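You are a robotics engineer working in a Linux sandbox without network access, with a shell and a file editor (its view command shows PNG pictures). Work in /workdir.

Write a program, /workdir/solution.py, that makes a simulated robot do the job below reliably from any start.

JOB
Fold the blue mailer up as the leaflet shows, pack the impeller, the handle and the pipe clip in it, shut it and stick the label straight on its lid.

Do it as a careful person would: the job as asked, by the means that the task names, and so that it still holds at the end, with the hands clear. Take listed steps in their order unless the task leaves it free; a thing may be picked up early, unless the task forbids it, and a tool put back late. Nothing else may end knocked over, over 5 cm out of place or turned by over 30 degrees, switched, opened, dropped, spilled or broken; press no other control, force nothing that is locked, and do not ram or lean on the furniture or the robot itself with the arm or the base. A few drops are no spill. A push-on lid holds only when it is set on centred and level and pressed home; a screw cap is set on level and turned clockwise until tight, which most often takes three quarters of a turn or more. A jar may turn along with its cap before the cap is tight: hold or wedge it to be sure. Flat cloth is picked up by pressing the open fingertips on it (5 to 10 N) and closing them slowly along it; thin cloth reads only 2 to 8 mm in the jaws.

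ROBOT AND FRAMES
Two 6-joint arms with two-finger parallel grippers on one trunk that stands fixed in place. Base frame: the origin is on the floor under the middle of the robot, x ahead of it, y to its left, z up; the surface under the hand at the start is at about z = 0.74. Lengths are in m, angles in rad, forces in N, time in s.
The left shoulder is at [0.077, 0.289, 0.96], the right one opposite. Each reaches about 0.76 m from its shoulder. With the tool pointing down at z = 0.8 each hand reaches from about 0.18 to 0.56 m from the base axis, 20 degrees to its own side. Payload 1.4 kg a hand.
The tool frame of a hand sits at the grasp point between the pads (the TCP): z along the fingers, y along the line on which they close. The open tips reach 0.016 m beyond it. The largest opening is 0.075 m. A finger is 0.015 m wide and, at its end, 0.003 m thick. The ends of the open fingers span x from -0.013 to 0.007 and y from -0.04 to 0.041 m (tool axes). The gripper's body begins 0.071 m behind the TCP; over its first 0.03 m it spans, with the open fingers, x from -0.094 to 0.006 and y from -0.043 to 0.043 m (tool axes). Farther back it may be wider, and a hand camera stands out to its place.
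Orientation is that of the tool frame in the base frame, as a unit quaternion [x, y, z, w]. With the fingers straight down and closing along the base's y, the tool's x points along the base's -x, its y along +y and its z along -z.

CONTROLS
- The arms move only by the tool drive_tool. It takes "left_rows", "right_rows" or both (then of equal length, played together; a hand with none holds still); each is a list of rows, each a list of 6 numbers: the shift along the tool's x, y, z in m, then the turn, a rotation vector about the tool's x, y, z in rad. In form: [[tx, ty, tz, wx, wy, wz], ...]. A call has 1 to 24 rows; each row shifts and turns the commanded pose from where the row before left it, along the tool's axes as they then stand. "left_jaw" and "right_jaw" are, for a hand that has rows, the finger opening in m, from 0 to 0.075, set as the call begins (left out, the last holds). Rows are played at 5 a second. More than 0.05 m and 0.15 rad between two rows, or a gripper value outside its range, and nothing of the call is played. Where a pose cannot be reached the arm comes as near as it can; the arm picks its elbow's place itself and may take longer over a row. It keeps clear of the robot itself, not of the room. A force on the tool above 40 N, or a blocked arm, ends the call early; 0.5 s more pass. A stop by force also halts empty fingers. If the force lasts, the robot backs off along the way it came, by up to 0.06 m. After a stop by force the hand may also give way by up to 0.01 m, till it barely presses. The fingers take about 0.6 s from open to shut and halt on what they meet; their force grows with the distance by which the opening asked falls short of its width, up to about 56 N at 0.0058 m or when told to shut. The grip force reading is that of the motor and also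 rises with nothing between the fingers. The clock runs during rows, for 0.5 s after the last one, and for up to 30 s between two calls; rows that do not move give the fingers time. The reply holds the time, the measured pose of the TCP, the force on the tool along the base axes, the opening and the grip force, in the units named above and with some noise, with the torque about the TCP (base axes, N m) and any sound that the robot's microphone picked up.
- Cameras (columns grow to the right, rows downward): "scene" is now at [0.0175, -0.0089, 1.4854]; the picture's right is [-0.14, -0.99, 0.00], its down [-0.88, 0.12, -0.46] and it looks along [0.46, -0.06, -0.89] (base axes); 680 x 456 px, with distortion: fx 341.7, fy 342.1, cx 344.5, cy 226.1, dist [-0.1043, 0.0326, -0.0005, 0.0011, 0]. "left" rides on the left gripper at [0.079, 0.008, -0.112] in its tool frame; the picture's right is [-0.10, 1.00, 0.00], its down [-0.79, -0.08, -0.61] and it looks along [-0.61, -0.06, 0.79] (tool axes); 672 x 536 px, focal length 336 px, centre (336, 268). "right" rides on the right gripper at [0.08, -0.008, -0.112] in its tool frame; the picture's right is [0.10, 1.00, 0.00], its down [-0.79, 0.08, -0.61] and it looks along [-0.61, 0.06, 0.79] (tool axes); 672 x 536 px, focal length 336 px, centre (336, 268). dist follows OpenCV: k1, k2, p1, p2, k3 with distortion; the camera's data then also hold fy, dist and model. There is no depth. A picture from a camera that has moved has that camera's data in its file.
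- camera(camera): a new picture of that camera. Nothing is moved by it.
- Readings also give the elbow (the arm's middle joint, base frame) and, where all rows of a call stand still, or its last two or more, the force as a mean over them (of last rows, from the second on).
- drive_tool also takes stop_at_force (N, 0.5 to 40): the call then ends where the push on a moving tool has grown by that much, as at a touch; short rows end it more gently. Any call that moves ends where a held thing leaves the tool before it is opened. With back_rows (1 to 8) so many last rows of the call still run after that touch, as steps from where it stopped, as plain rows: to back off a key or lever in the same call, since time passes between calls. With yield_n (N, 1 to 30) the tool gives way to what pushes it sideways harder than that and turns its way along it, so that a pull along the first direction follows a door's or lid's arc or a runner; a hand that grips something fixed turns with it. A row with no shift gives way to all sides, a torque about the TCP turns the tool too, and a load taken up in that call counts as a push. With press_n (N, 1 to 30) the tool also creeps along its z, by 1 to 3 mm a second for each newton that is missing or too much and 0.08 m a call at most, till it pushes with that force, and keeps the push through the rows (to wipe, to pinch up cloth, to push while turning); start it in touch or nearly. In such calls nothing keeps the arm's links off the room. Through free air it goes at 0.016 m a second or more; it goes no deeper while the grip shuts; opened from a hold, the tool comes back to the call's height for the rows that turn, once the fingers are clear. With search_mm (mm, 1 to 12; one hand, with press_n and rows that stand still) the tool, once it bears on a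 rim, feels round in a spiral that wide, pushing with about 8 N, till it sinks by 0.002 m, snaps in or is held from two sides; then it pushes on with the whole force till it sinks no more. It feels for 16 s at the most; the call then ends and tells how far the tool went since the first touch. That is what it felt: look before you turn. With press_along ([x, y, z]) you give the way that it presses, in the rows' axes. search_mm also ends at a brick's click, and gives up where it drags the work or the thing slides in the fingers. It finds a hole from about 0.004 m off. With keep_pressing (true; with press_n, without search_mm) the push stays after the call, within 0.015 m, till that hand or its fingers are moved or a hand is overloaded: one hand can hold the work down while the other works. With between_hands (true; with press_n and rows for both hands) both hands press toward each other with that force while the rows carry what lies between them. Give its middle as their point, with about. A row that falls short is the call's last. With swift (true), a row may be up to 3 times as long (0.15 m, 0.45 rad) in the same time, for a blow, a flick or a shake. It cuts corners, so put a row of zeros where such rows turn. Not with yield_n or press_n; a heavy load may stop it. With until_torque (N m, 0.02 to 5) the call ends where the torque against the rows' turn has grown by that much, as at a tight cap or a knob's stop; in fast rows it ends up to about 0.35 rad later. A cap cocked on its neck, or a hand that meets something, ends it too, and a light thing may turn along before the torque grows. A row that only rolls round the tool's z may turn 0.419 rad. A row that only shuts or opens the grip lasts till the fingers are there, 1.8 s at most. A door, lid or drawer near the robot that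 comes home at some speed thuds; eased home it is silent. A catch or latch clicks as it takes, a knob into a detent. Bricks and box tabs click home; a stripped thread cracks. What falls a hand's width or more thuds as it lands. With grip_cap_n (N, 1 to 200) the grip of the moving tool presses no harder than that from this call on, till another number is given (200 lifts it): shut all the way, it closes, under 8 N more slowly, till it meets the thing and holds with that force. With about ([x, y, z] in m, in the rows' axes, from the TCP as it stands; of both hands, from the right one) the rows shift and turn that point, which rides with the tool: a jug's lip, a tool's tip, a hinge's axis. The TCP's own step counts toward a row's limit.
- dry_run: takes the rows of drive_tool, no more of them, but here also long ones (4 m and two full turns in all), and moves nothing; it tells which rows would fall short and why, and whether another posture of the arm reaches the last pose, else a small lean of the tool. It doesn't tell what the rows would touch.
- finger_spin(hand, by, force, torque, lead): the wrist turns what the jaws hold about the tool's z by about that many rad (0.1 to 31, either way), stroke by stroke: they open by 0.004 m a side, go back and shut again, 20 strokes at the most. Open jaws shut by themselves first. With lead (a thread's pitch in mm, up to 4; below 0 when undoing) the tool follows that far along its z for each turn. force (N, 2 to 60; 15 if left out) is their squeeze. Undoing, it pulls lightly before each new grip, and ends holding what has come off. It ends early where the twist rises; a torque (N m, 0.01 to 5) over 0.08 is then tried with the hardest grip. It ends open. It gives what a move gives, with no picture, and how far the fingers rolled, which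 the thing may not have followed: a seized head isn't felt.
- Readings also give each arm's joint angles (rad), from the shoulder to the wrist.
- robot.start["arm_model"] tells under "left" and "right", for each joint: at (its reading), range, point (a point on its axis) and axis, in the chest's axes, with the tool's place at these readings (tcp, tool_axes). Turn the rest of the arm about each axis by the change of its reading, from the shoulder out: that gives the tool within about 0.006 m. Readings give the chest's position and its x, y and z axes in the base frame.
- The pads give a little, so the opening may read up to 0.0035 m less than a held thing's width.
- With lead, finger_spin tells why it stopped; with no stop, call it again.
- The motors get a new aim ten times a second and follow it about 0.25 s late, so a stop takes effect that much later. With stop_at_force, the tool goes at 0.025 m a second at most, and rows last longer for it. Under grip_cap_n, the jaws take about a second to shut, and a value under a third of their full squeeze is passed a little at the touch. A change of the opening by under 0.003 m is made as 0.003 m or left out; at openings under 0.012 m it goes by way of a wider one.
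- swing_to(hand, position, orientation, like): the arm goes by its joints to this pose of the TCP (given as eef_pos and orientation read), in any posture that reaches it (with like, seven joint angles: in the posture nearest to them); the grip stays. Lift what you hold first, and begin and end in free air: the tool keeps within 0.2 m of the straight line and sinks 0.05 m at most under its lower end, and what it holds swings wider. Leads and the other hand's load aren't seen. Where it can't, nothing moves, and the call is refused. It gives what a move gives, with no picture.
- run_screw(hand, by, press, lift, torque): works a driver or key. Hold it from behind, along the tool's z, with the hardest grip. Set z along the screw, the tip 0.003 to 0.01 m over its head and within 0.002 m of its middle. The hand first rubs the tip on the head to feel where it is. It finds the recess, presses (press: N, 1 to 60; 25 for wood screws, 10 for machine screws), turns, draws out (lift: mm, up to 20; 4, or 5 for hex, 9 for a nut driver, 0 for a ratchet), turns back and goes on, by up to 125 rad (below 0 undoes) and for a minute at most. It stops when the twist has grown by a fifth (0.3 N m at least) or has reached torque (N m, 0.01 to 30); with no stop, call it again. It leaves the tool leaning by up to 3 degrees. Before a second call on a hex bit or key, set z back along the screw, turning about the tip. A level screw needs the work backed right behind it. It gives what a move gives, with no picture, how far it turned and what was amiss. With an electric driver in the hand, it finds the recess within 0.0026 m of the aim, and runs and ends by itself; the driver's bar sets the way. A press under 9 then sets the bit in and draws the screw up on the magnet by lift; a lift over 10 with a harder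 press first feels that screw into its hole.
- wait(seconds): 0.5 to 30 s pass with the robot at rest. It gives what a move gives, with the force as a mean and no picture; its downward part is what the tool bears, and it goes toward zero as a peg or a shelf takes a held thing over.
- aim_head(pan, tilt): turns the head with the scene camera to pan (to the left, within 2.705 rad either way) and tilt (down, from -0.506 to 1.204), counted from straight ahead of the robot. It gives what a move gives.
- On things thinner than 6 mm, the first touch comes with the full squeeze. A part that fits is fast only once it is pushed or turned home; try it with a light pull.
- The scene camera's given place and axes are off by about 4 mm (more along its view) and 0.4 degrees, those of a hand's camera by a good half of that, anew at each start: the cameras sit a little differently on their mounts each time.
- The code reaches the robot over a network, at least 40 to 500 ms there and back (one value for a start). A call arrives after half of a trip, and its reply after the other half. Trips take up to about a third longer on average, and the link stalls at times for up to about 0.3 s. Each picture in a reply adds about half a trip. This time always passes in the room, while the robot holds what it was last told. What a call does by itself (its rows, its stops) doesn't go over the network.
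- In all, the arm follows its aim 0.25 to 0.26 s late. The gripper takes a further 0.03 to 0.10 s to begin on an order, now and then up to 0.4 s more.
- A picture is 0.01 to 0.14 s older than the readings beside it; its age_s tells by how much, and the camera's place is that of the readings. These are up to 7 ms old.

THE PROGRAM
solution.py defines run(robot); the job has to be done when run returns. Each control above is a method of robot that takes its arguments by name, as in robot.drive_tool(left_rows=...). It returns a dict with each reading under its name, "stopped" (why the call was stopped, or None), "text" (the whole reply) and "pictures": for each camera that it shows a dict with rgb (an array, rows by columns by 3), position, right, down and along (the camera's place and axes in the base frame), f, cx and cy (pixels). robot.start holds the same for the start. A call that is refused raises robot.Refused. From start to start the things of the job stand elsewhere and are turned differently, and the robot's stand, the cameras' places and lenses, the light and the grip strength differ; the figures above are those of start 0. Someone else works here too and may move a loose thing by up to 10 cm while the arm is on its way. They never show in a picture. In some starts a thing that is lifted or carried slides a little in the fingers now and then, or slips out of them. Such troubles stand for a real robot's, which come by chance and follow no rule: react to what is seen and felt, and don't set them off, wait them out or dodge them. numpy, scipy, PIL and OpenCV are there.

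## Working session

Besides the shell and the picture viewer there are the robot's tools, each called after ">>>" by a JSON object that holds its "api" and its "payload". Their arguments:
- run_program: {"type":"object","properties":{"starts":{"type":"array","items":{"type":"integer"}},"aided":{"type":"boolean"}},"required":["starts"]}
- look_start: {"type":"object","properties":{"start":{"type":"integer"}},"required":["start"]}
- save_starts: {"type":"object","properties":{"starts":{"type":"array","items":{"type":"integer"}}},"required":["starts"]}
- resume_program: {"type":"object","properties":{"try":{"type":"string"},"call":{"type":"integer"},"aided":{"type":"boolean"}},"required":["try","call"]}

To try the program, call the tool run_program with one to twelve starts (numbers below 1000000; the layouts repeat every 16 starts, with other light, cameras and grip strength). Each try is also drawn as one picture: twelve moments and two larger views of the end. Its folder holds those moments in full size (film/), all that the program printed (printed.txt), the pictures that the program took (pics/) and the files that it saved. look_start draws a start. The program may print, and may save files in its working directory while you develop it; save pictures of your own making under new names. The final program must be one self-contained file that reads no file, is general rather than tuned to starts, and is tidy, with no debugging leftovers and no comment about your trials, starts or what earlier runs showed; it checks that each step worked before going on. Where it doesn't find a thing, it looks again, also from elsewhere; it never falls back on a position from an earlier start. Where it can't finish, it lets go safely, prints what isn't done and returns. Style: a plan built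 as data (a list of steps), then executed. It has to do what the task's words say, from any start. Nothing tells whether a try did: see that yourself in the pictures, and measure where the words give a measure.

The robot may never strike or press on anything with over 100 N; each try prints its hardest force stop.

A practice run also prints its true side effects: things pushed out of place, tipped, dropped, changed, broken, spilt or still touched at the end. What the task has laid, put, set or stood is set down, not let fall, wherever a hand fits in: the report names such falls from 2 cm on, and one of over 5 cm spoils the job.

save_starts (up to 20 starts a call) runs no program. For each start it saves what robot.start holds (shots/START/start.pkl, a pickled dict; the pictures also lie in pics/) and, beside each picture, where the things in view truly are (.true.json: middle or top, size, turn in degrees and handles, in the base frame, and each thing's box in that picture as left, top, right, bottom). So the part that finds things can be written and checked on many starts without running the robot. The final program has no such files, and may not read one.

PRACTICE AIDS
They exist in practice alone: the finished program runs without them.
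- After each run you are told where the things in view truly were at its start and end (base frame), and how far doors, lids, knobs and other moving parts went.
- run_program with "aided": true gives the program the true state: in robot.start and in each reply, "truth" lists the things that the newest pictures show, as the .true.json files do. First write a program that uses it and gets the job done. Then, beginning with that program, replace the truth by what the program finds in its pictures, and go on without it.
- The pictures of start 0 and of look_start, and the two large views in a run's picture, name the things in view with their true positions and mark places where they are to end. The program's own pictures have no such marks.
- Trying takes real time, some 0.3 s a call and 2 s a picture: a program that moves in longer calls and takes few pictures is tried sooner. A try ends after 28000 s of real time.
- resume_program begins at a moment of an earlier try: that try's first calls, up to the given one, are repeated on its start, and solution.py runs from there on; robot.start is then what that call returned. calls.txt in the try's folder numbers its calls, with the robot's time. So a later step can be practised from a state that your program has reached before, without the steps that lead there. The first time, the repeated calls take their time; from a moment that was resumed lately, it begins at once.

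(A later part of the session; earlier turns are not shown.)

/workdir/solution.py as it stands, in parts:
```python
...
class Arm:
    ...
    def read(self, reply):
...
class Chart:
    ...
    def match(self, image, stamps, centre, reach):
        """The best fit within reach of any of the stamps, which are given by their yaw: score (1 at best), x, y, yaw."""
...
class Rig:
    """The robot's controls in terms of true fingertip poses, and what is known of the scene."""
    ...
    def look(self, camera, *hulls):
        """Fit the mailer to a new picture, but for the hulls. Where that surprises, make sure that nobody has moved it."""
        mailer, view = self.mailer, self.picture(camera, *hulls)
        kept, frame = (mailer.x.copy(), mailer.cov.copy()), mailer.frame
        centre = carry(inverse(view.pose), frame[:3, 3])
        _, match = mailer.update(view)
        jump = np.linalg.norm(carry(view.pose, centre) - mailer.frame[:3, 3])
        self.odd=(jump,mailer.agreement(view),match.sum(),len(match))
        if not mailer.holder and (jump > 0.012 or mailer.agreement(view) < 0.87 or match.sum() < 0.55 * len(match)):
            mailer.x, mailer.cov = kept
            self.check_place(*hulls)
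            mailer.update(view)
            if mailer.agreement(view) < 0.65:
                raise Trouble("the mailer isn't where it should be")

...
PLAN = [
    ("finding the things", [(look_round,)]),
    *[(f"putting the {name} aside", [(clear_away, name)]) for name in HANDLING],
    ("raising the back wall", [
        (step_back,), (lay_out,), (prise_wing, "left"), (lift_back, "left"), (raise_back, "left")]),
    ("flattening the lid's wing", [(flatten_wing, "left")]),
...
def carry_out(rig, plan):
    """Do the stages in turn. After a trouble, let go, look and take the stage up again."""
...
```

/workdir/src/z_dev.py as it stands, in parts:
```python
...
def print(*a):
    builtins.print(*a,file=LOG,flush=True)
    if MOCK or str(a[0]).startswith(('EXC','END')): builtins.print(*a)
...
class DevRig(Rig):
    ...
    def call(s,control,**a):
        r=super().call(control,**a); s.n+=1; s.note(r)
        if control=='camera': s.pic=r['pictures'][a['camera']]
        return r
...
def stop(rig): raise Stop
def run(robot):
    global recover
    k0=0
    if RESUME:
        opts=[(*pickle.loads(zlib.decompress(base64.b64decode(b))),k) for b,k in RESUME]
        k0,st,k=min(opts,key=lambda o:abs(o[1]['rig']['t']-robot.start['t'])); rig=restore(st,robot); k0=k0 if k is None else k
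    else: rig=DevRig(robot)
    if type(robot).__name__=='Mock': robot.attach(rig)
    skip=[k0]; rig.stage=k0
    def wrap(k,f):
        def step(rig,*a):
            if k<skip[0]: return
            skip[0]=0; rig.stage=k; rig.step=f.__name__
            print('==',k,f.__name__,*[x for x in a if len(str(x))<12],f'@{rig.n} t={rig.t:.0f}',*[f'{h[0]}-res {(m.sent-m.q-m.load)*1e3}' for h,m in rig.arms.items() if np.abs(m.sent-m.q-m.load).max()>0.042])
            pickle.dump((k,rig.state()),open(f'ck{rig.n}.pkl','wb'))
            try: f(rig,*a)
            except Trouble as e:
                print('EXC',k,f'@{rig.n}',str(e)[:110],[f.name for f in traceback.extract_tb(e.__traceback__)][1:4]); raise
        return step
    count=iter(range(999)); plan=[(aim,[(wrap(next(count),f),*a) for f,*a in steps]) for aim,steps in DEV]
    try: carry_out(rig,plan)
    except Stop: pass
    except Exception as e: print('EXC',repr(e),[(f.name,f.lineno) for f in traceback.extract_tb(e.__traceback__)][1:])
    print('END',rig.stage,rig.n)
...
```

```bash
cd /workdir/src; cat g_shove.py h_shut.py
```

```text
# ---------------------------------------------------------------- sliding the mailer

NEAREST, FARTHEST, LEFTMOST, ON_TABLE = 0.11, 0.63, 0.37, 0.27
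SPOTS = [(0, 0, LID_TOP), (30, 0, 3), (180, 0, 3), (0, 122, 3), (0, -122, 3), (-20, 0, 3), (-90, 0, 3)]
EDGES = [((x, s * y, z), (nx, s * ny, 0)) for s in (1, -1) for x, y, z, nx, ny in (
    (52, 205, 0, 1, 0), (-52, 205, 0, -1, 0), (256, 72.6, 0, 0, 1), (190, 135.7, 0, 0, 1), (-83, 137, 0, 0, 1),
    (58, 72, 50, 1, 0), (-58, 72, 50, -1, 0), (42, 90, 50, 0, 1), (-42, 90, 50, 0, 1))]


def to_feeder(rig, points, k=0):
    local = carry(inverse(rig.label.pose), points) - ((OVERHANG + 60) * MM, 0, -0.05)
    return np.linalg.norm(np.maximum(np.abs(local) - (0.06, 0.06, 0.05), 0), axis=1)


def wide_of_robot(points, k):
    """The distance from the robot's plinth, less what the arm gives when it presses."""
    return np.linalg.norm(np.maximum(points[:, ::2] - PLINTH - (0, 0.02), 0), axis=1) - 0.015


def on_card(rig, point):
    return rig.mailer.distance(carry(rig.mailer.frame, np.multiply([point], MM)))[0] < 0.005


def footing(rig):
    """In the mailer's frame: its rim, the middle of its weight, and the radius at which it rubs on the table."""
    poses = panel_poses(np.eye(4), rig.mailer.creases)
    corners = [carry(poses[name], panel.corners) for name, panel in PANELS.items()]
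    areas = [cv2.contourArea(panel.corners[:, :2].astype(np.float32)) for panel in PANELS.values()]
    middle = np.average([points.mean(0) for points in corners], 0, areas) * (1, 1, 0)
    low = np.array([point for point in np.vstack(corners) if point[2] < 0.008])
    rim = np.vstack([carry(poses[name], panel.rim[::4, :3]) for name, panel in PANELS.items()])
    return rim, middle, np.linalg.norm(low - middle, axis=1).mean()


def trespass(rig, rim):
    """By how much the card is too near the robot, the leaflet, the parts or the feeder."""
    return max(0, NEAREST - rim[:, 0].min(), rim[:, 0].max() - FARTHEST, rim[:, 1].max() - LEFTMOST,
               0.015 - to_feeder(rig, rim).min())


def room_along(rig, hand, path, frames, press):
    """The arm's least room up to each pose of a path that it follows while the mailer goes through the frames."""
    return rig.room(hand, [raised(path[0], 90), *path], 0, partial(to_feeder, rig), wide_of_robot,
                    lambda balls, k: rig.mailer.distance(balls, frames[max(0, k - 1)]) + 0.004 * (press < 5))[1:]


def digs(arm, place, onward):
    """Whether fingertips that rub on the table would wedge themselves on the way from one pose to the next."""
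    q, way = arm.posture(place), (onward - place)[:3, 3]
    push = None if q is None else arm.spring(q, way)
    return q is None or -push[2] > 0.8 * push @ way / np.linalg.norm(way)


def follow(rig, frames, points, press):
    """The hand, and its poses, that keep up longest with points (mm) of the mailer as it goes through the frames."""
    best = (0, 0, None, [])
    for lean, heading, hand in product((15, 0, 30, -12), (0, 30, -30, 60, 90, -60), rig.free_hands):
        path = [pose(carry(frame, np.multiply(point, MM)), aim(hand, heading, lean)) for frame, point in zip(frames, points)]
        room = room_along(rig, hand, path, frames, press)
        n = int((room > 0.002).sum())
        if 0 < press < 5:
            n = next((k for k in range(1, n - 1, 2) if digs(rig.arms[hand], path[k], path[k + 1])), n)
        if n and (n, room[n - 1]) > best[:2]:
            best = (n, room[n - 1], hand, path[:n])
            if n == len(frames) and room[-1] > 0.008:
                break
    return best[2:]


def way_to(rig, goal):
    """The mailer's frames from where it lies to the goal, passing left of the feeder."""
    start, rim = rig.mailer.frame, footing(rig)[0]
    frames, gap = [start, *between(start, goal, 0.025, 0.1)], min(0.015, to_feeder(rig, carry(start, rim)).min() - MM)
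    for frame in frames:
        while to_feeder(rig, carry(frame, rim)).min() < gap:
            frame[1, 3] += 0.005
    return frames


def plan_haul(rig, goal):
    """A drag to the goal with each hand on an inner wall: each hand's path, the press, the mailer's frames. Or None."""
    frames, paths = way_to(rig, goal), {}
    for hand, lean, heading in product(HANDS, (5, 15, -5), (0, -30, 30)):
        spot = (30, SIGN[hand] * 200, 3)
        path = [pose(carry(frame, np.multiply(spot, MM)), aim(hand, heading, lean, 8)) for frame in frames]
        if hand not in paths and on_card(rig, spot) and path[0][0, 3] > ON_TABLE and room_along(rig, hand, path, frames, 8)[-1] > 0.004:
            paths[hand] = path
    return (paths, 8, frames) if len(paths) == 2 and off_by(frames[0], goal)[1] < 35 else None


def plan_push(rig, goal):
    """A push at an edge that turns the mailer toward the goal's heading. As plan_haul."""
    frame, (rim, middle, radius) = rig.mailer.frame, footing(rig)
    wanted = turn_of(goal @ inverse(frame))[2]
    angles = np.linspace(0, wanted, 2 + int(abs(wanted) / 0.1))[:11]
    options, best = [], (0, None)

    def cost(place, angle):
        return abs(wanted - angle) / DEG + 40 * np.linalg.norm(carry(place, middle) - carry(goal, middle))

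    for point, out in EDGES:
        lever = np.cross(out, np.multiply(point, MM) - middle)[2]
        if lever * wanted > 0 and on_card(rig, point):
            hub = middle + np.cross(out, UP) * radius ** 2 / lever
            frames = [frame @ pivot(hub, UP * angle) for angle in angles]
            faults = [trespass(rig, carry(place, rim)) + max(0, ON_TABLE - carry(place, np.multiply(point, MM))[0]) * 9
                      for place in frames]
            gains = [cost(frame, 0) - cost(*pair) for pair in zip(frames, angles)] - 1000 * np.maximum.accumulate(faults)
            options.append((gains.max(), point, out, frames[:gains.argmax() + 1], gains))
    for most, point, out, frames, gains in sorted(options, key=lambda option: -option[0]):
        if most > best[0]:
            press, gaps = (0, (26, 8)) if point[2] else (3, (17, 5))
            frames = [frame, *frames]
            hand, path = follow(rig, frames, [point + np.multiply(out, gaps[k > 0]) for k in range(len(frames))], press)
            if len(path) > 2 and gains[len(path) - 2] > best[0]:
                best = gains[len(path) - 2], ({hand: path}, press, frames[:len(path)])
    return best[1]


def plan_drag(rig, goal):
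    """A drag with one hand pressed on the card that takes its middle to the goal's. As plan_haul."""
    start, middle = rig.mailer.frame, footing(rig)[1]
    frames, best = way_to(rig, pose(carry(goal, middle) - carry(start, middle)) @ start), (1, None)
    for spot in SPOTS:
        if on_card(rig, spot) and carry(start, np.multiply(spot, MM))[0] > ON_TABLE and best[0] < len(frames):
            hand, path = follow(rig, frames, [spot] * len(frames), 9)
            if len(path) > best[0]:
                best = len(path), ({hand: path}, 9, frames[:len(path)])
    return best[1]


def slide(rig, paths, press):
    """Take the pressing fingertips along their paths together, pushing as hard as their lag asks for."""
    arms, last = {hand: rig.arms[hand] for hand in paths}, min(map(len, paths.values())) - 1
    ways = {hand: (path[1] - path[0])[:3, 3] for hand, path in paths.items()}
    pushes = {hand: press * (0.4 * way / np.linalg.norm(way) - UP) for hand, way in ways.items()}
    for k in np.minimum(range(1, last + 5), last):
        commands = {}
        for hand, arm in arms.items():
            target = pose((*paths[hand][k][:2, 3], (arm.tip if press else arm.goal)[2, 3]), paths[hand][k][:3, :3])
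            way = between(arm.goal, target, 0.008, 0.1)
            commands[hand] = arm.commands(way, [pushes[hand]] * len(way))
        rig.play(commands, 2, {})
        for hand, arm in arms.items():
            pushes[hand][:2] = np.clip(pushes[hand] + 0.6 * arm.shortfall(), -9, 9)[:2]
        rig.show(f"    {k} "+" ".join(f"{(a.tip-a.goal)[:3,3]*1e3} {pushes[h]} {a.shortfall()[2]:.1f}" for h,a in arms.items()))
        if k == last and all(np.linalg.norm((arm.tip - arm.goal)[:2, 3]) < 4 * MM for arm in arms.values()):
            break


def stroke(rig, paths, press, frames):
    """Come down where the paths begin and follow them, pressing down; then see where the mailer has got to."""
    for hand, path in paths.items():
        rig.show(f"stroke {hand} {press} {carry(inverse(frames[0]),path[0][:3,3])*1e3} {path[0][:3,2]*10} to {frames[-1][:2,3]*1e3} {turn_of(frames[-1])[2]/DEG:.0f}")
        rig.travel(hand, raised(path[0], 90), jaw=0)
        rig.look(hand)
        paths[hand] = path = [rig.mailer.frame @ inverse(frames[0]) @ place for place in path]
        rig.move(hand, raised(path[0], 9), step=15, settle=1)
        rig.move(hand, [path[0]] * 2, step=3, force=np.outer((min(press, 4), press), -UP))
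    slide(rig, paths, press)
    rig.show("  end "+" ".join(f"{(rig.arms[h].tip-rig.arms[h].goal)[:3,3]*1e3}" for h in paths))
    rig.mailer.x[PLACE] = *frames[-1][:2, 3], turn_of(frames[-1])[2]
    for hand, path in paths.items():
        here, way = pose(rig.arms[hand].tip[:3, 3], path[-1][:3, :3]), (path[-1] - path[-2])[:3, 3]
        rig.move(hand, [here, pose(0.012 * UP - 0.008 * way / np.linalg.norm(way) * (press < 5)) @ here], step=4,
                 force=[-press / 4 * UP, (0, 0, 0)])
    for hand in paths:
        park(rig, hand)
    rig.find_again(0.03, 12)
    rig.show("shoved")


def shove(rig, x, y, yaw, within=(12, 3)):
    """Slide the mailer to a place on the table, to within so many mm and degrees."""
    rig.home, goal = (x, y, yaw), pose((x, y, TABLE), about("z", yaw))
    for _ in range(14):
        middle = pose(footing(rig)[1])
        away, turned = np.greater(off_by(rig.mailer.frame @ middle, goal @ middle), within)
        chosen = ((away or turned) and plan_haul(rig, goal)) or (turned and plan_push(rig, goal)) or (away and plan_drag(rig, goal))
        if not chosen:
            break
        stroke(rig, *chosen)
    if not rig.is_home(*np.multiply(within, 2)):
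        raise Trouble("the mailer doesn't slide to its place")
# ---------------------------------------------------------------- shutting

SHUTTING_PLACE = 0.395, 0.02, 30


def grip_wall(rig, hand):
    """Hold the box by the front end of a side wall."""
    def place(up):
        return rig.spot(hand, -25 - up / 4, 85, 49 + up, 0, 42, -1)

    arm = rig.arms[hand]
    rig.move(hand, [beside(rig, hand, place(90), 0, 40, 0), place(50)], jaw=36, settle=1)
    rig.look(hand)
    rig.move(hand, [place(30), place(0)], step=10, settle=2)
    rig.move(hand, place(0), jaw=7, rest=5)
    rig.show("wall gripped", hand)
    if arm.jaw < 8 * MM or arm.squeeze < 10:
        raise Trouble(f"the {hand} hand has missed the side wall")
    bear_down(rig, hand, 6)
    rig.mailer.shaken(2, 1)
    rig.look(hand)
    rig.mailer.ride(hand)


def fold_tuck(rig, hand):
    """Swing the tuck flap level in a pinch."""
    s = SIGN[hand]
    grip = pose(np.array([270, s * 48, 0]) * MM, about("y", 90) @ aim(hand, 90, 55))

    def place(tuck, lid, back=0):
        return rig.mailer.posed("tuck", tuck, lid) @ grip @ pose((0, 0, -back * MM))

    def now(back):
        return place(rig.mailer.angle("tuck"), rig.mailer.angle("lid"), back)

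    if rig.mailer.angle("tuck") > 35:
        return
    rig.move(hand, [now(110), now(55)], jaw=40, settle=1)
    rig.look(hand)
    rig.move(hand, now(0), step=10, settle=1)
    rig.move(hand, now(0), jaw=0, rest=5)
    rig.move(hand, [place(a, -a / 20) for a in range(10, 101, 9)], force=-UP, swing=5)
    rig.call("camera", camera=hand); rig.show("level", hand)
    rig.wait(5)
    rig.move(hand, [place(a, -2) for a in (85, 70, 55)], swing=5)
    rig.move(hand, place(55, -2), jaw=30, rest=3)
    rig.move(hand, place(55, -2, 70), step=12)
    rig.move(hand, rig.spot(hand, 0, 170, 200, 45, 20, 20))
    rig.mailer.expect("lid", 0, 6)
    kept = rig.measure("tuck", settles(96), -5, 115, hand, "scene")
    if kept is not None and kept < 35:
        raise Trouble("the tuck flap hasn't taken its fold")


def fold_wing(rig, hand):
    """Swing a lid wing under the tuck flap, until it rests square to the lid. A wing that is nearly there only needs a nudge."""
    def attitude(b):
        return np.interp(b, [30, 110], [0, -25]), np.interp(b, [30, 110], [14, 0]), 66

    arc = Arc(rig, hand, hand + " wing", 171, SIGN[hand] * 125, 6, attitude)
    top, nudge, kept = 156, False, rig.mailer.angle(arc.name)
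    if kept > 88.5:
        return
    for _ in range(5):
        start, nudge = min(60, kept - 18), 66 < kept < 84 and not nudge
        rig.move(hand, [beside(rig, hand, arc.place(start), 0, out, up) for out, up in ((70, 40), (48, 12))], jaw=0, settle=1)
        rig.look(hand)
        rig.move(hand, arc.place(start), step=10, settle=1)
        reached = arc.follow(start, 97 if nudge else top)
        rig.wait(1 if nudge else 6)
        arc.back_to(reached, 65)
        rig.picture(hand); rig.show("  backed", hand)
        rig.move(hand, [arc.place(50, 30), rig.spot(hand, -10, 125, 215, 90, 5, -15)])
        rig.mailer.shaken(2, 1)
        rig.mailer.expect("lid", rig.mailer.angle("lid"), 5)
        likely = 92 if nudge else settles(reached)
        kept = rig.measure(arc.name, likely, -12, 110, hand, "scene") or likely
        if kept > 88.5:
            return
        if nudge or kept >= 84:
            top = min(168, top + 7)
    raise Trouble(f"the {arc.name} springs back to {kept:.0f} degrees")


def on_ridge(rig, hand, out, up):
    """The pose that has one fingertip on a side wall's ridge and the other against the wall."""
    return rig.spot(hand, -out / 3, 89 + out, 63 + up, 0, 28, np.interp(out, (32, 75), (70, 50)))


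def pin_box(rig, hand):
    """Hold the box down by the outer edge of a side wall, where the fingers are clear of the lid's wing."""
    rig.travel(hand, on_ridge(rig, hand, 75, 70), jaw=18)
    rig.move(hand, on_ridge(rig, hand, 32, 12), settle=1)
    rig.look(hand)
    rig.move(hand, on_ridge(rig, hand, 8, 7), step=8, settle=2)
    rig.move(hand, on_ridge(rig, hand, -4, 7), step=3, settle=1)
    rig.call("camera", camera=hand); rig.show("near", hand)
    rig.move(hand, [on_ridge(rig, hand, -5, 0)] * 3, step=3, force=np.outer((3, 7, 11), -UP), rest=4)
    rig.mailer.shaken(3, 1.5)
    rig.look(hand)
    rig.show("pinned", hand)
    if rig.where(hand)[2] < 52:
        raise Trouble("the fingers have slipped off the side wall")


def unpin_box(rig, hand):
    rig.move(hand, [rig.arms[hand].goal, on_ridge(rig, hand, 3, 12)], step=4, force=[-3 * UP, (0, 0, 0)])
    rig.move(hand, on_ridge(rig, hand, 75, 70), step=15)
    rig.mailer.shaken(3, 1.5)
    park(rig, hand)


def roof(rig, lid, tuck):
    """The fingertips' places on the tuck flap and on the lid, with these two creases at these angles."""
    return (carry(rig.mailer.posed("tuck", tuck, lid), np.array([278, 0, -1.5]) * MM),
            carry(rig.mailer.posed("lid", lid), np.array([186, 0, -1.5]) * MM))


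def is_shut(rig):
    return rig.mailer.angle("lid") > 85


def shut_lid(rig, hand):
    """With a finger on the lid and one on the tuck flap, fold the flap under and lead it in behind the front wall."""
    arm, shift = rig.arms[hand], np.zeros(3)

    def place(tip, pitch, beside):
        return pose(tip + rig.along(cos(pitch), 0, sin(pitch)) * beside * MM,
                    rig.mailer.frame[:3, :3] @ aim(hand, 90, 25, -pitch))

    def astride_roof(lid, tuck, jaw=None):
        near, far = roof(rig, lid, tuck)
        span = np.linalg.norm(far - near)
        jaw = jaw or span / MM
        return place(near, max(-24, np.arcsin((far - near)[2] / span) / DEG), jaw / 2), jaw

    def lead(target, jaw, force):
        rig.move(hand, pose(shift) @ target, step=5, swing=4, jaw=jaw, force=-force * UP)
        shift[:] = np.clip(shift + 0.5 * (target - arm.tip)[:3, 3], -0.012, 0.012)

    def see(lid, tuck):
        rig.mailer.shaken(1.5, 0.7)
        rig.mailer.expect("lid", lid, 5)
        rig.mailer.expect("tuck", tuck, 7)
        rig.mailer.update(rig.picture(OTHER[hand]))
        rig.show(f"roof {lid} {tuck} seen {rig.mailer.angle('lid'):.0f} {rig.mailer.angle('tuck'):.0f}+-{rig.mailer.doubt('tuck'):.1f} {shift*1e3}", hand)
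        return rig.mailer.angle("tuck")

    def start():
        return astride_roof(rig.mailer.angle("lid"), rig.mailer.angle("tuck"), 72)[0]

    if is_shut(rig):
        return
    rig.move(hand, [beside(rig, hand, start(), 0, 60, 50), raised(start(), 35)], jaw=72, settle=1)
    rig.look(hand)
    rig.move(hand, raised(start(), 8), settle=2)
    low = np.clip(rig.mailer.angle("lid"), 18, 40)
    for lid, tuck in np.linspace((rig.mailer.angle("lid"), rig.mailer.angle("tuck")), (low, 100), 5)[1:]:
        lead(*astride_roof(lid, tuck, 72), tuck / 40)
        rig.picture("right"); rig.show(f"lead {lid:.0f} {tuck:.0f} {shift*1e3}", hand)
    for tuck in (104, 114, 125):
        lead(*astride_roof(low, tuck), 2.5)
        rig.picture("right"); rig.show(f"close {tuck} {shift*1e3}", hand)
    way = [(lid, *astride_roof(lid, 125)) for lid in (27, 36, 44, 51, 58, 64) if lid > low]
    down = [(place(roof(rig, lid, 90)[1], pitch, -jaw / 2), jaw) for lid, pitch, jaw in
            ((68, 18, 46), (73, 8, 60), (80, 5, 74), (87, 5, 74), (94, 5, 74), (94, 5, 74))]
    jaw = way[0][2]
    for lid, target, _ in way:
        lead(target, jaw, 2)
        if see(lid, 125) < 118 and lid < 50:
            jaw -= 5
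    for target, jaw in down:
        lead(target, jaw, 3.5)
        rig.picture("right"); rig.show(f"down {shift*1e3}", hand)
    rig.wait(8)
    rig.move(hand, [raised(arm.tip, 20), raised(arm.tip, 90)], step=8)
    park(rig, hand)
    rig.mailer.expect("tuck", 90, 10)
    rig.mailer.expect("lid", 90, 4)
    rig.mailer.shaken(2, 1)
    rig.mailer.update(rig.picture(OTHER[hand]))
    rig.show(f"shut {rig.mailer.angle('lid'):.0f} {rig.mailer.angle('tuck'):.0f}")
    if not is_shut(rig):
        raise Trouble("the lid doesn't stay shut")
```

```bash
cd /workdir/src; cat i_label.py; grep -n "show\|print\|\.lab\b\|\.part(\|\.odd\|\.fresh\|\.last" c_model.py d_track.py d_xfind.py
```

```text
# ---------------------------------------------------------------- the label

LIP = 30.3
LABEL_HOME = pose(np.array([-42.5, -17, LID_TOP]) * MM)
FAR_EDGE = np.array([LABEL_LONG * MM, 0, 0])


class Pinch:
    """The right hand's hold on a front corner of the label: which corner, and how the hand comes to it."""

    def __init__(self, corner, skew, flip, rise):
        self.corner, self.rise = corner, rise
        self.reach = min(18, 24 * cos(rise))
        self.jaw = min(75, 2 * (self.reach * sin(rise) + 8) / cos(rise))
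        self.on_lip = pose((-self.reach * MM, corner * 42 * MM, 0), about("z", skew) @ about("y", 90) @ about("z", 90 * flip))

    def place(self, label, rise, back=0):
        """The fingertips' pose with the label's lip bent up by rise degrees."""
        return label @ pose((LIP * MM, 0, 0), about("y", rise)) @ self.on_lip @ pose((0, 0, -back * MM))

    def peel(self, label):
        """The way that prises the corner up and draws the label off sideways."""
        hinge = np.array([0, self.corner * 30 * MM, 0])
        return [self.place(label @ pose(np.array([0, -self.corner * inward, up]) * MM)
                           @ pivot(hinge, (self.corner * roll * DEG, 0, 0)), self.rise)
                for inward, up, roll in ((0, 2, 20), (6, 20, 20), (15, 45, 10), (20, 80, 0))]

    def hull(self, tip):
        """Corners round the held label, however it droops."""
        lip = tip @ inverse(self.on_lip)
        corners = np.c_[oblong(-LIP - 5, LABEL_LONG - LIP + 5, LABEL_WIDE / 2 + 8), np.zeros(4)] * MM
        return np.vstack([carry(lip @ pose(axes=about("y", bend)), corners) for bend in (-25, 25)])

    def lay(self, home, slope, rise, up=0):
        """The fingertips' pose with the label's far edge at its place, and the label sloping up from it."""
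        return self.place(raised(home, up) @ pivot(FAR_EDGE, (0, slope * DEG, 0)), rise - slope)


def plan_pinch(rig, home):
    """The pinch, and the lip's rise on the lid, that leave the right arm most room at both ends."""
    label, options = rig.label.pose, []
    for corner, skew, flip in product((1, -1), (0, -15, 15, -30, 30, -45), (-1, 1)):
        ends = [[], []]
        for rise in (30, 45, 60):
            pinch = Pinch(corner, skew, flip, rise)
            path = [pinch.place(label, rise, 25), pinch.place(label, rise), *pinch.peel(label)]
            room = rig.room("right", path, pinch.jaw, partial(to_feeder, rig))[-1]
            ends[0].append((min(room, 0.012) - rise * 1e-4, rise, pinch))
            path = [pinch.lay(home, rise, rise, 40), pinch.lay(home, 16, rise), pinch.lay(home, 16, rise) @ pose((0, 0, -0.045))]
            ends[1].append((min(rig.room("right", path, 14)[-1], 0.012) - rise * 1e-4, rise))
        (first, _, pinch), (second, rise) = max(ends[0]), max(ends[1])
        options.append((min(first, second) - abs(skew) * 5e-5 - 0.001 * (corner < 0), len(options), pinch, rise))
    room, _, pinch, rise = max(options)
    if room < -0.012:
        raise Trouble("the right hand can't reach the label")
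    rig.show(f"pinch {room*1e3:.1f} corner {pinch.corner} rise {pinch.rise} {rise} z {pinch.on_lip[:3,2]*10} x {pinch.on_lip[:3,0]*10}")
    pinch.last_rise = rise
    return pinch


def on_feeder(rig, hand, doubt):
    """Whether the hand's camera shows the label on its feeder, about so many mm from where it was last seen."""
    found, share = fit_sheet(rig.picture(hand), rig.label.pose, LABEL, np.multiply(doubt, (1, 1, 0.8, 0.3, 0.3, 0.4)))
    rig.show(f"  label {share:.2f} {(inverse(rig.label.pose)@found)[:3,3]*1e3} {turn_of(inverse(rig.label.pose)@found)/DEG}")
    if share > 0.55:
        rig.label.pose = found
    return share > 0.55


def see_label(rig, hand, doubt):
    if not on_feeder(rig, hand, doubt):
        raise Trouble("the label isn't where it was")
    return rig.label.pose


def label_miss(rig, hand, slope):
    """How the label's far edge lies off its place on the lid, as a level move in the base frame or None, and its slope."""
    view = rig.picture(hand)
    rig.mailer.fit(view)
    meant = rig.mailer.frame @ LABEL_HOME @ pose(FAR_EDGE)
    tilted = meant @ pose(axes=about("y", slope))
    found, share = fit_sheet(view, tilted, oblong(-LABEL_LONG, 0, LABEL_WIDE / 2), (7, 7, 2, 4, 1 + slope / 5, 4))
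    across = found[:3, 1]
    level = pose((*found[:2, 3], meant[2, 3]), turn(UP * np.arctan2(-across[0], across[1])))
    rig.show(f"  miss {share:.2f} {(inverse(meant)@found)[:3,3]*1e3} {turn_of(inverse(meant)@level)[2]/DEG:.1f} {turn_of(inverse(meant)@found)/DEG} {rig.lab()}")
    return level @ inverse(meant) if share > 0.4 else None, -np.arcsin(found[2, 0]) / DEG


def take_label(rig):
    """Pinch a corner of the label's lip and peel the label off its feeder."""
    hand, arm = "right", rig.arms["right"]
    if rig.pinch or "lid" in rig.mailer.laden:
        return
    step_back(rig)
    fetch(rig)
    find_label(rig)
    pinch, label = plan_pinch(rig, rig.mailer.frame @ LABEL_HOME), rig.label.pose
    rig.travel(hand, pinch.peel(label)[-1], jaw=pinch.jaw)
    label = see_label(rig, hand, 12)
    rig.move(hand, [raised(pinch.place(label, pinch.rise, 25), 25), pinch.place(label, pinch.rise, 25)], step=12, settle=1)
    label = see_label(rig, hand, 4)
    rig.move(hand, pinch.place(label, pinch.rise), step=6, settle=2)
    rig.call("camera", camera=hand)
    rig.move(hand, arm.goal, jaw=0, rest=6)
    path = pinch.peel(label)
    for target, pull in zip(path, (3, 3, 1, 0)):
        rig.move(hand, target, step=4, swing=4, force=pull * UP, loaded=True)
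        rig.call("camera", camera=hand); rig.show(f"peel {(arm.tip-target)[:3,3]*1e3} {rig.lab()}", hand)
    if on_feeder(rig, hand, 5):
        raise Trouble("the label has stayed on its feeder")
    rig.pinch = pinch


def lay_label(rig):
    """Set the label's far edge on the lid, trim its place under the other hand's camera, and lay it down."""
    hand, other, arm, pinch = "right", "left", rig.arms["right"], rig.pinch
    if not pinch:
        return
    rise = pinch.last_rise
    rig.travel(hand, pinch.lay(rig.mailer.frame @ LABEL_HOME, rise + 12, rise, 45), loaded=True)
    rig.check_place(pinch.hull(arm.tip))
    rig.look(hand, pinch.hull(arm.tip))
    home = rig.mailer.frame @ LABEL_HOME
    rig.move(hand, [pinch.lay(home, rise + 12, rise, 8), pinch.lay(home, 30, rise, 2)], step=10, settle=1, loaded=True)
    rig.check_place(pinch.hull(arm.tip))
    rig.travel(other, rig.at(24, 28, LID_TOP + 60, aim(other, 95, 25)), jaw=0)
    rig.look(hand, pinch.hull(arm.tip))
    for _ in range(4):
        miss, _ = label_miss(rig, other, 28)
        if miss is None or np.all(np.less(off_by(miss @ home, home), (2, 1))):
            break
        home = inverse(miss) @ pose((arm.tip - arm.goal)[:3, 3] * (1, 1, 0)) @ home
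        rig.move(hand, pinch.lay(home, 30, rise, 2), step=4, swing=2, settle=2, loaded=True)
    rig.move(hand, [pinch.lay(home, slope, rise) for slope in (23, 16)], step=3, settle=1, loaded=True)
    label_miss(rig, other, 14); rig.show("low")
    hold(rig, other, 28, -20 + pinch.corner * 25, (95, 25, 0), 12, LID_TOP, over=30)
    rig.pinch = None
    rig.mailer.laden.add("lid")
    rig.move(hand, pose(arm.tip[:3, 3], arm.goal[:3, :3]), jaw=12, rest=4)
    rig.move(hand, [arm.goal @ pose((0, 0, -back * MM)) for back in (15, 45)], step=4, force=[-3 * arm.goal[:3, 2], (0, 0, 0)])
    rig.call("camera", camera=hand); rig.show(f"out {rig.lab()}", hand, other)
    let_go(rig, other, 60)
    park(rig, other)
    park(rig, hand)


def press_label(rig):
    """Dab the label down all over with the open fingertips, from the far edge to the lip, and the lid with it."""
    hand = "left"

    def inspect():
        rig.travel(hand, rig.at(0, 15, LID_TOP + 70, aim(hand, 95, 25)), jaw=75)
        rig.mailer.shaken(3, 1.5)
        miss, slope = label_miss(rig, hand, 0)
        if miss is None:
            raise Trouble("the label doesn't show on the lid")
        return inverse(rig.mailer.frame) @ miss @ rig.mailer.frame @ LABEL_HOME, slope

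    def dab(x, y, up):
        return rig.mailer.frame @ label @ pose(np.array([x, y, up]) * MM, aim(hand, 30, 20))

    rig.check_place()
    label, slope = inspect()
    for spots in (list(product((76, 45, 15), (20, 0, -20))), [(15, 10)], [(30, 10)]):
        rig.move(hand, dab(*spots[0], 50), jaw=38, settle=1)
        rig.mailer.fit(rig.picture(hand))
        for x, y in spots:
            rig.move(hand, dab(x, y, 14), step=12, settle=1)
            rig.move(hand, [dab(x, y, 2), dab(x, y, 0), dab(x, y, 0)], step=4, force=np.outer((0, 4, 8), -UP), rest=4)
            rig.move(hand, [dab(x, y, up) for up in (0, 0, 0, 3, 14)], step=4, force=np.outer((5, 2, 0, 0, 0), -UP))
            rig.call("camera", camera=hand); rig.show(f"dab", hand)
        rig.move(hand, dab(x, y, 45))
        label, slope = inspect()
        if slope < 0.5:
            break
    park(rig, hand)
    if np.any(np.greater(off_by(label, LABEL_HOME), (15, 5))):
        raise Trouble("the label doesn't lie straight on the lid")
    if slope > 3:
        raise Trouble("the lid doesn't stay down")
d_track.py:211:        """The rim points that should show as edges: index, place, pixel, normal, pixels per metre."""
d_track.py:302:        """The share of blue where the mailer should show bare, or 1 if little of it is in view."""
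d_track.py:375:        """Search a crease's angle between two bounds; returns how many points of its outline show."""
d_xfind.py:170:    shown = ~view.covered(pixels)
d_xfind.py:171:    return place @ pose(change[:3], turn(change[3:])), (ok & (np.abs(miss) < 1.6)).sum() / max(shown.sum(), len(rim) / 2)
```

```bash
cd /workdir/src; cp mk.py /tmp/mk.old.py
cat > strip.py <<'EOF'
"source of the program at three levels: 'full' (all debug pictures), 'lean' (log lines only), 'clean' (nothing)"
import glob,re,os
def source(level):
    here=os.path.dirname(os.path.abspath(__file__)); out=[]
    for f in sorted(glob.glob(here+'/[a-y]_*.py')):
        out+=open(f).read().strip('\n').split('\n')+['','']
    if level=='full': return '\n'.join(out)+'\n'
    keep=[]
    for l in out:
        if 'VERBOSE' in l or re.match(r'\s*rig\.call\("camera", camera=\w+\)$',l): continue
        m=re.match(r'(\s*)(?:.*?; )?((?:rig|self)\.show\(.*)$',l)
        if m:
            if level=='lean': keep.append(m[1]+m[2])
            continue
        if level=='clean' and 'self.odd=' in l: continue
        keep.append(l)
    s=re.sub(r'\n{4,}','\n\n\n','\n'.join(keep))
    if level=='clean': s=s.rstrip('\n')+'\n\n\ndef run(robot):\n    carry_out(Rig(robot), PLAN)'
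    return s+'\n'
EOF
cat > mk.py <<'EOF'
#!/usr/bin/env python3
"mk.py exp.py [run:start:call[:step] ...]: build a dev solution (FULL=1: with the debug pictures), optionally resuming; mk.py clean: the final program"
import sys,glob,zlib,base64,pickle,os,py_compile
os.chdir('/workdir/src'); sys.path.insert(0,'.'); from strip import source
if sys.argv[1]=='clean':
    open('../solution.py','w').write(source('clean')); py_compile.compile('../solution.py',doraise=True); sys.exit()
s=source('full' if os.environ.get('FULL') else 'lean')+open('z_dev.py').read()+open('x/com.py').read()+open(sys.argv[1]).read()
r=[]
for a in sys.argv[2:]:
    n,st,call,*k=a.split(':'); d=f'../runs/{int(n):03d}_start{st}'; b=open(f'{d}/ck{call}.pkl','rb').read(); r.append((base64.b64encode(zlib.compress(b)),int(k[0]) if k else None))
    print('resume',os.path.basename(d),pickle.loads(b)[1]['rig']['n'],'step',pickle.loads(b)[0])
open('../solution.py','w').write(s+f'\nRESUME={r!r}\n'); py_compile.compile('../solution.py',doraise=True)
EOF
./mk.py clean; wc ../solution.py; grep -n "show\b\|camera\", camera\|rig.lab(\|rig.part(\|rig.last\|fresh\|odd" ../solution.py; python3 -c "import pyflakes" ; python3 -c "import pylint"; grep -n "; " ../solution.py | head -30; awk 'length>135' ../solution.py | wc -l; awk 'length>120' ../solution.py | wc -l
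```

```text
  2542  14982 119356 ../solution.py
569:        """The rim points that should show as edges: index, place, pixel, normal, pixels per metre."""
660:        """The share of blue where the mailer should show bare, or 1 if little of it is in view."""
733:        """Search a crease's angle between two bounds; returns how many points of its outline show."""
956:        view = View(camera, self.call("camera", camera=camera)["pictures"][camera])
1223:        self.rig.show(f"  arc {aimed:.0f} now {now:.0f} b{beyond:.0f} shift{shift*1e3}", self.hand)
1842:        raise Trouble(f"the {name} doesn't show in the box")
2351:            raise Trouble("the label doesn't show on the lid")
2509:    """See afresh where the mailer is and how its panels stand."""
274:    Millimetres; x runs from the front wall to the lid, y to the left. The outline begins with the
542:        """Put the view where the camera truly is; returns the axes and points of the arm's joints."""
733:        """Search a crease's angle between two bounds; returns how many points of its outline show."""
1090:        force is the push of the fingertips (one, or one for each target); settle is how often a
1708:    """The grip on a part, and one of the places for it, that leave the arm most room; or None."""
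1995:    """Come down where the paths begin and follow them, pressing down; then see where the mailer has got to."""
2537:            return print("Not done: " + "; ".join(purpose for purpose, _ in plan[done:]) + ".")
3
36Traceback (most recent call last):
  File "<string>", line 1, in <module>
    import pyflakes
ModuleNotFoundError: No module named 'pyflakes'
Traceback (most recent call last):
  File "<string>", line 1, in <module>
    import pylint
ModuleNotFoundError: No module named 'pylint'
```

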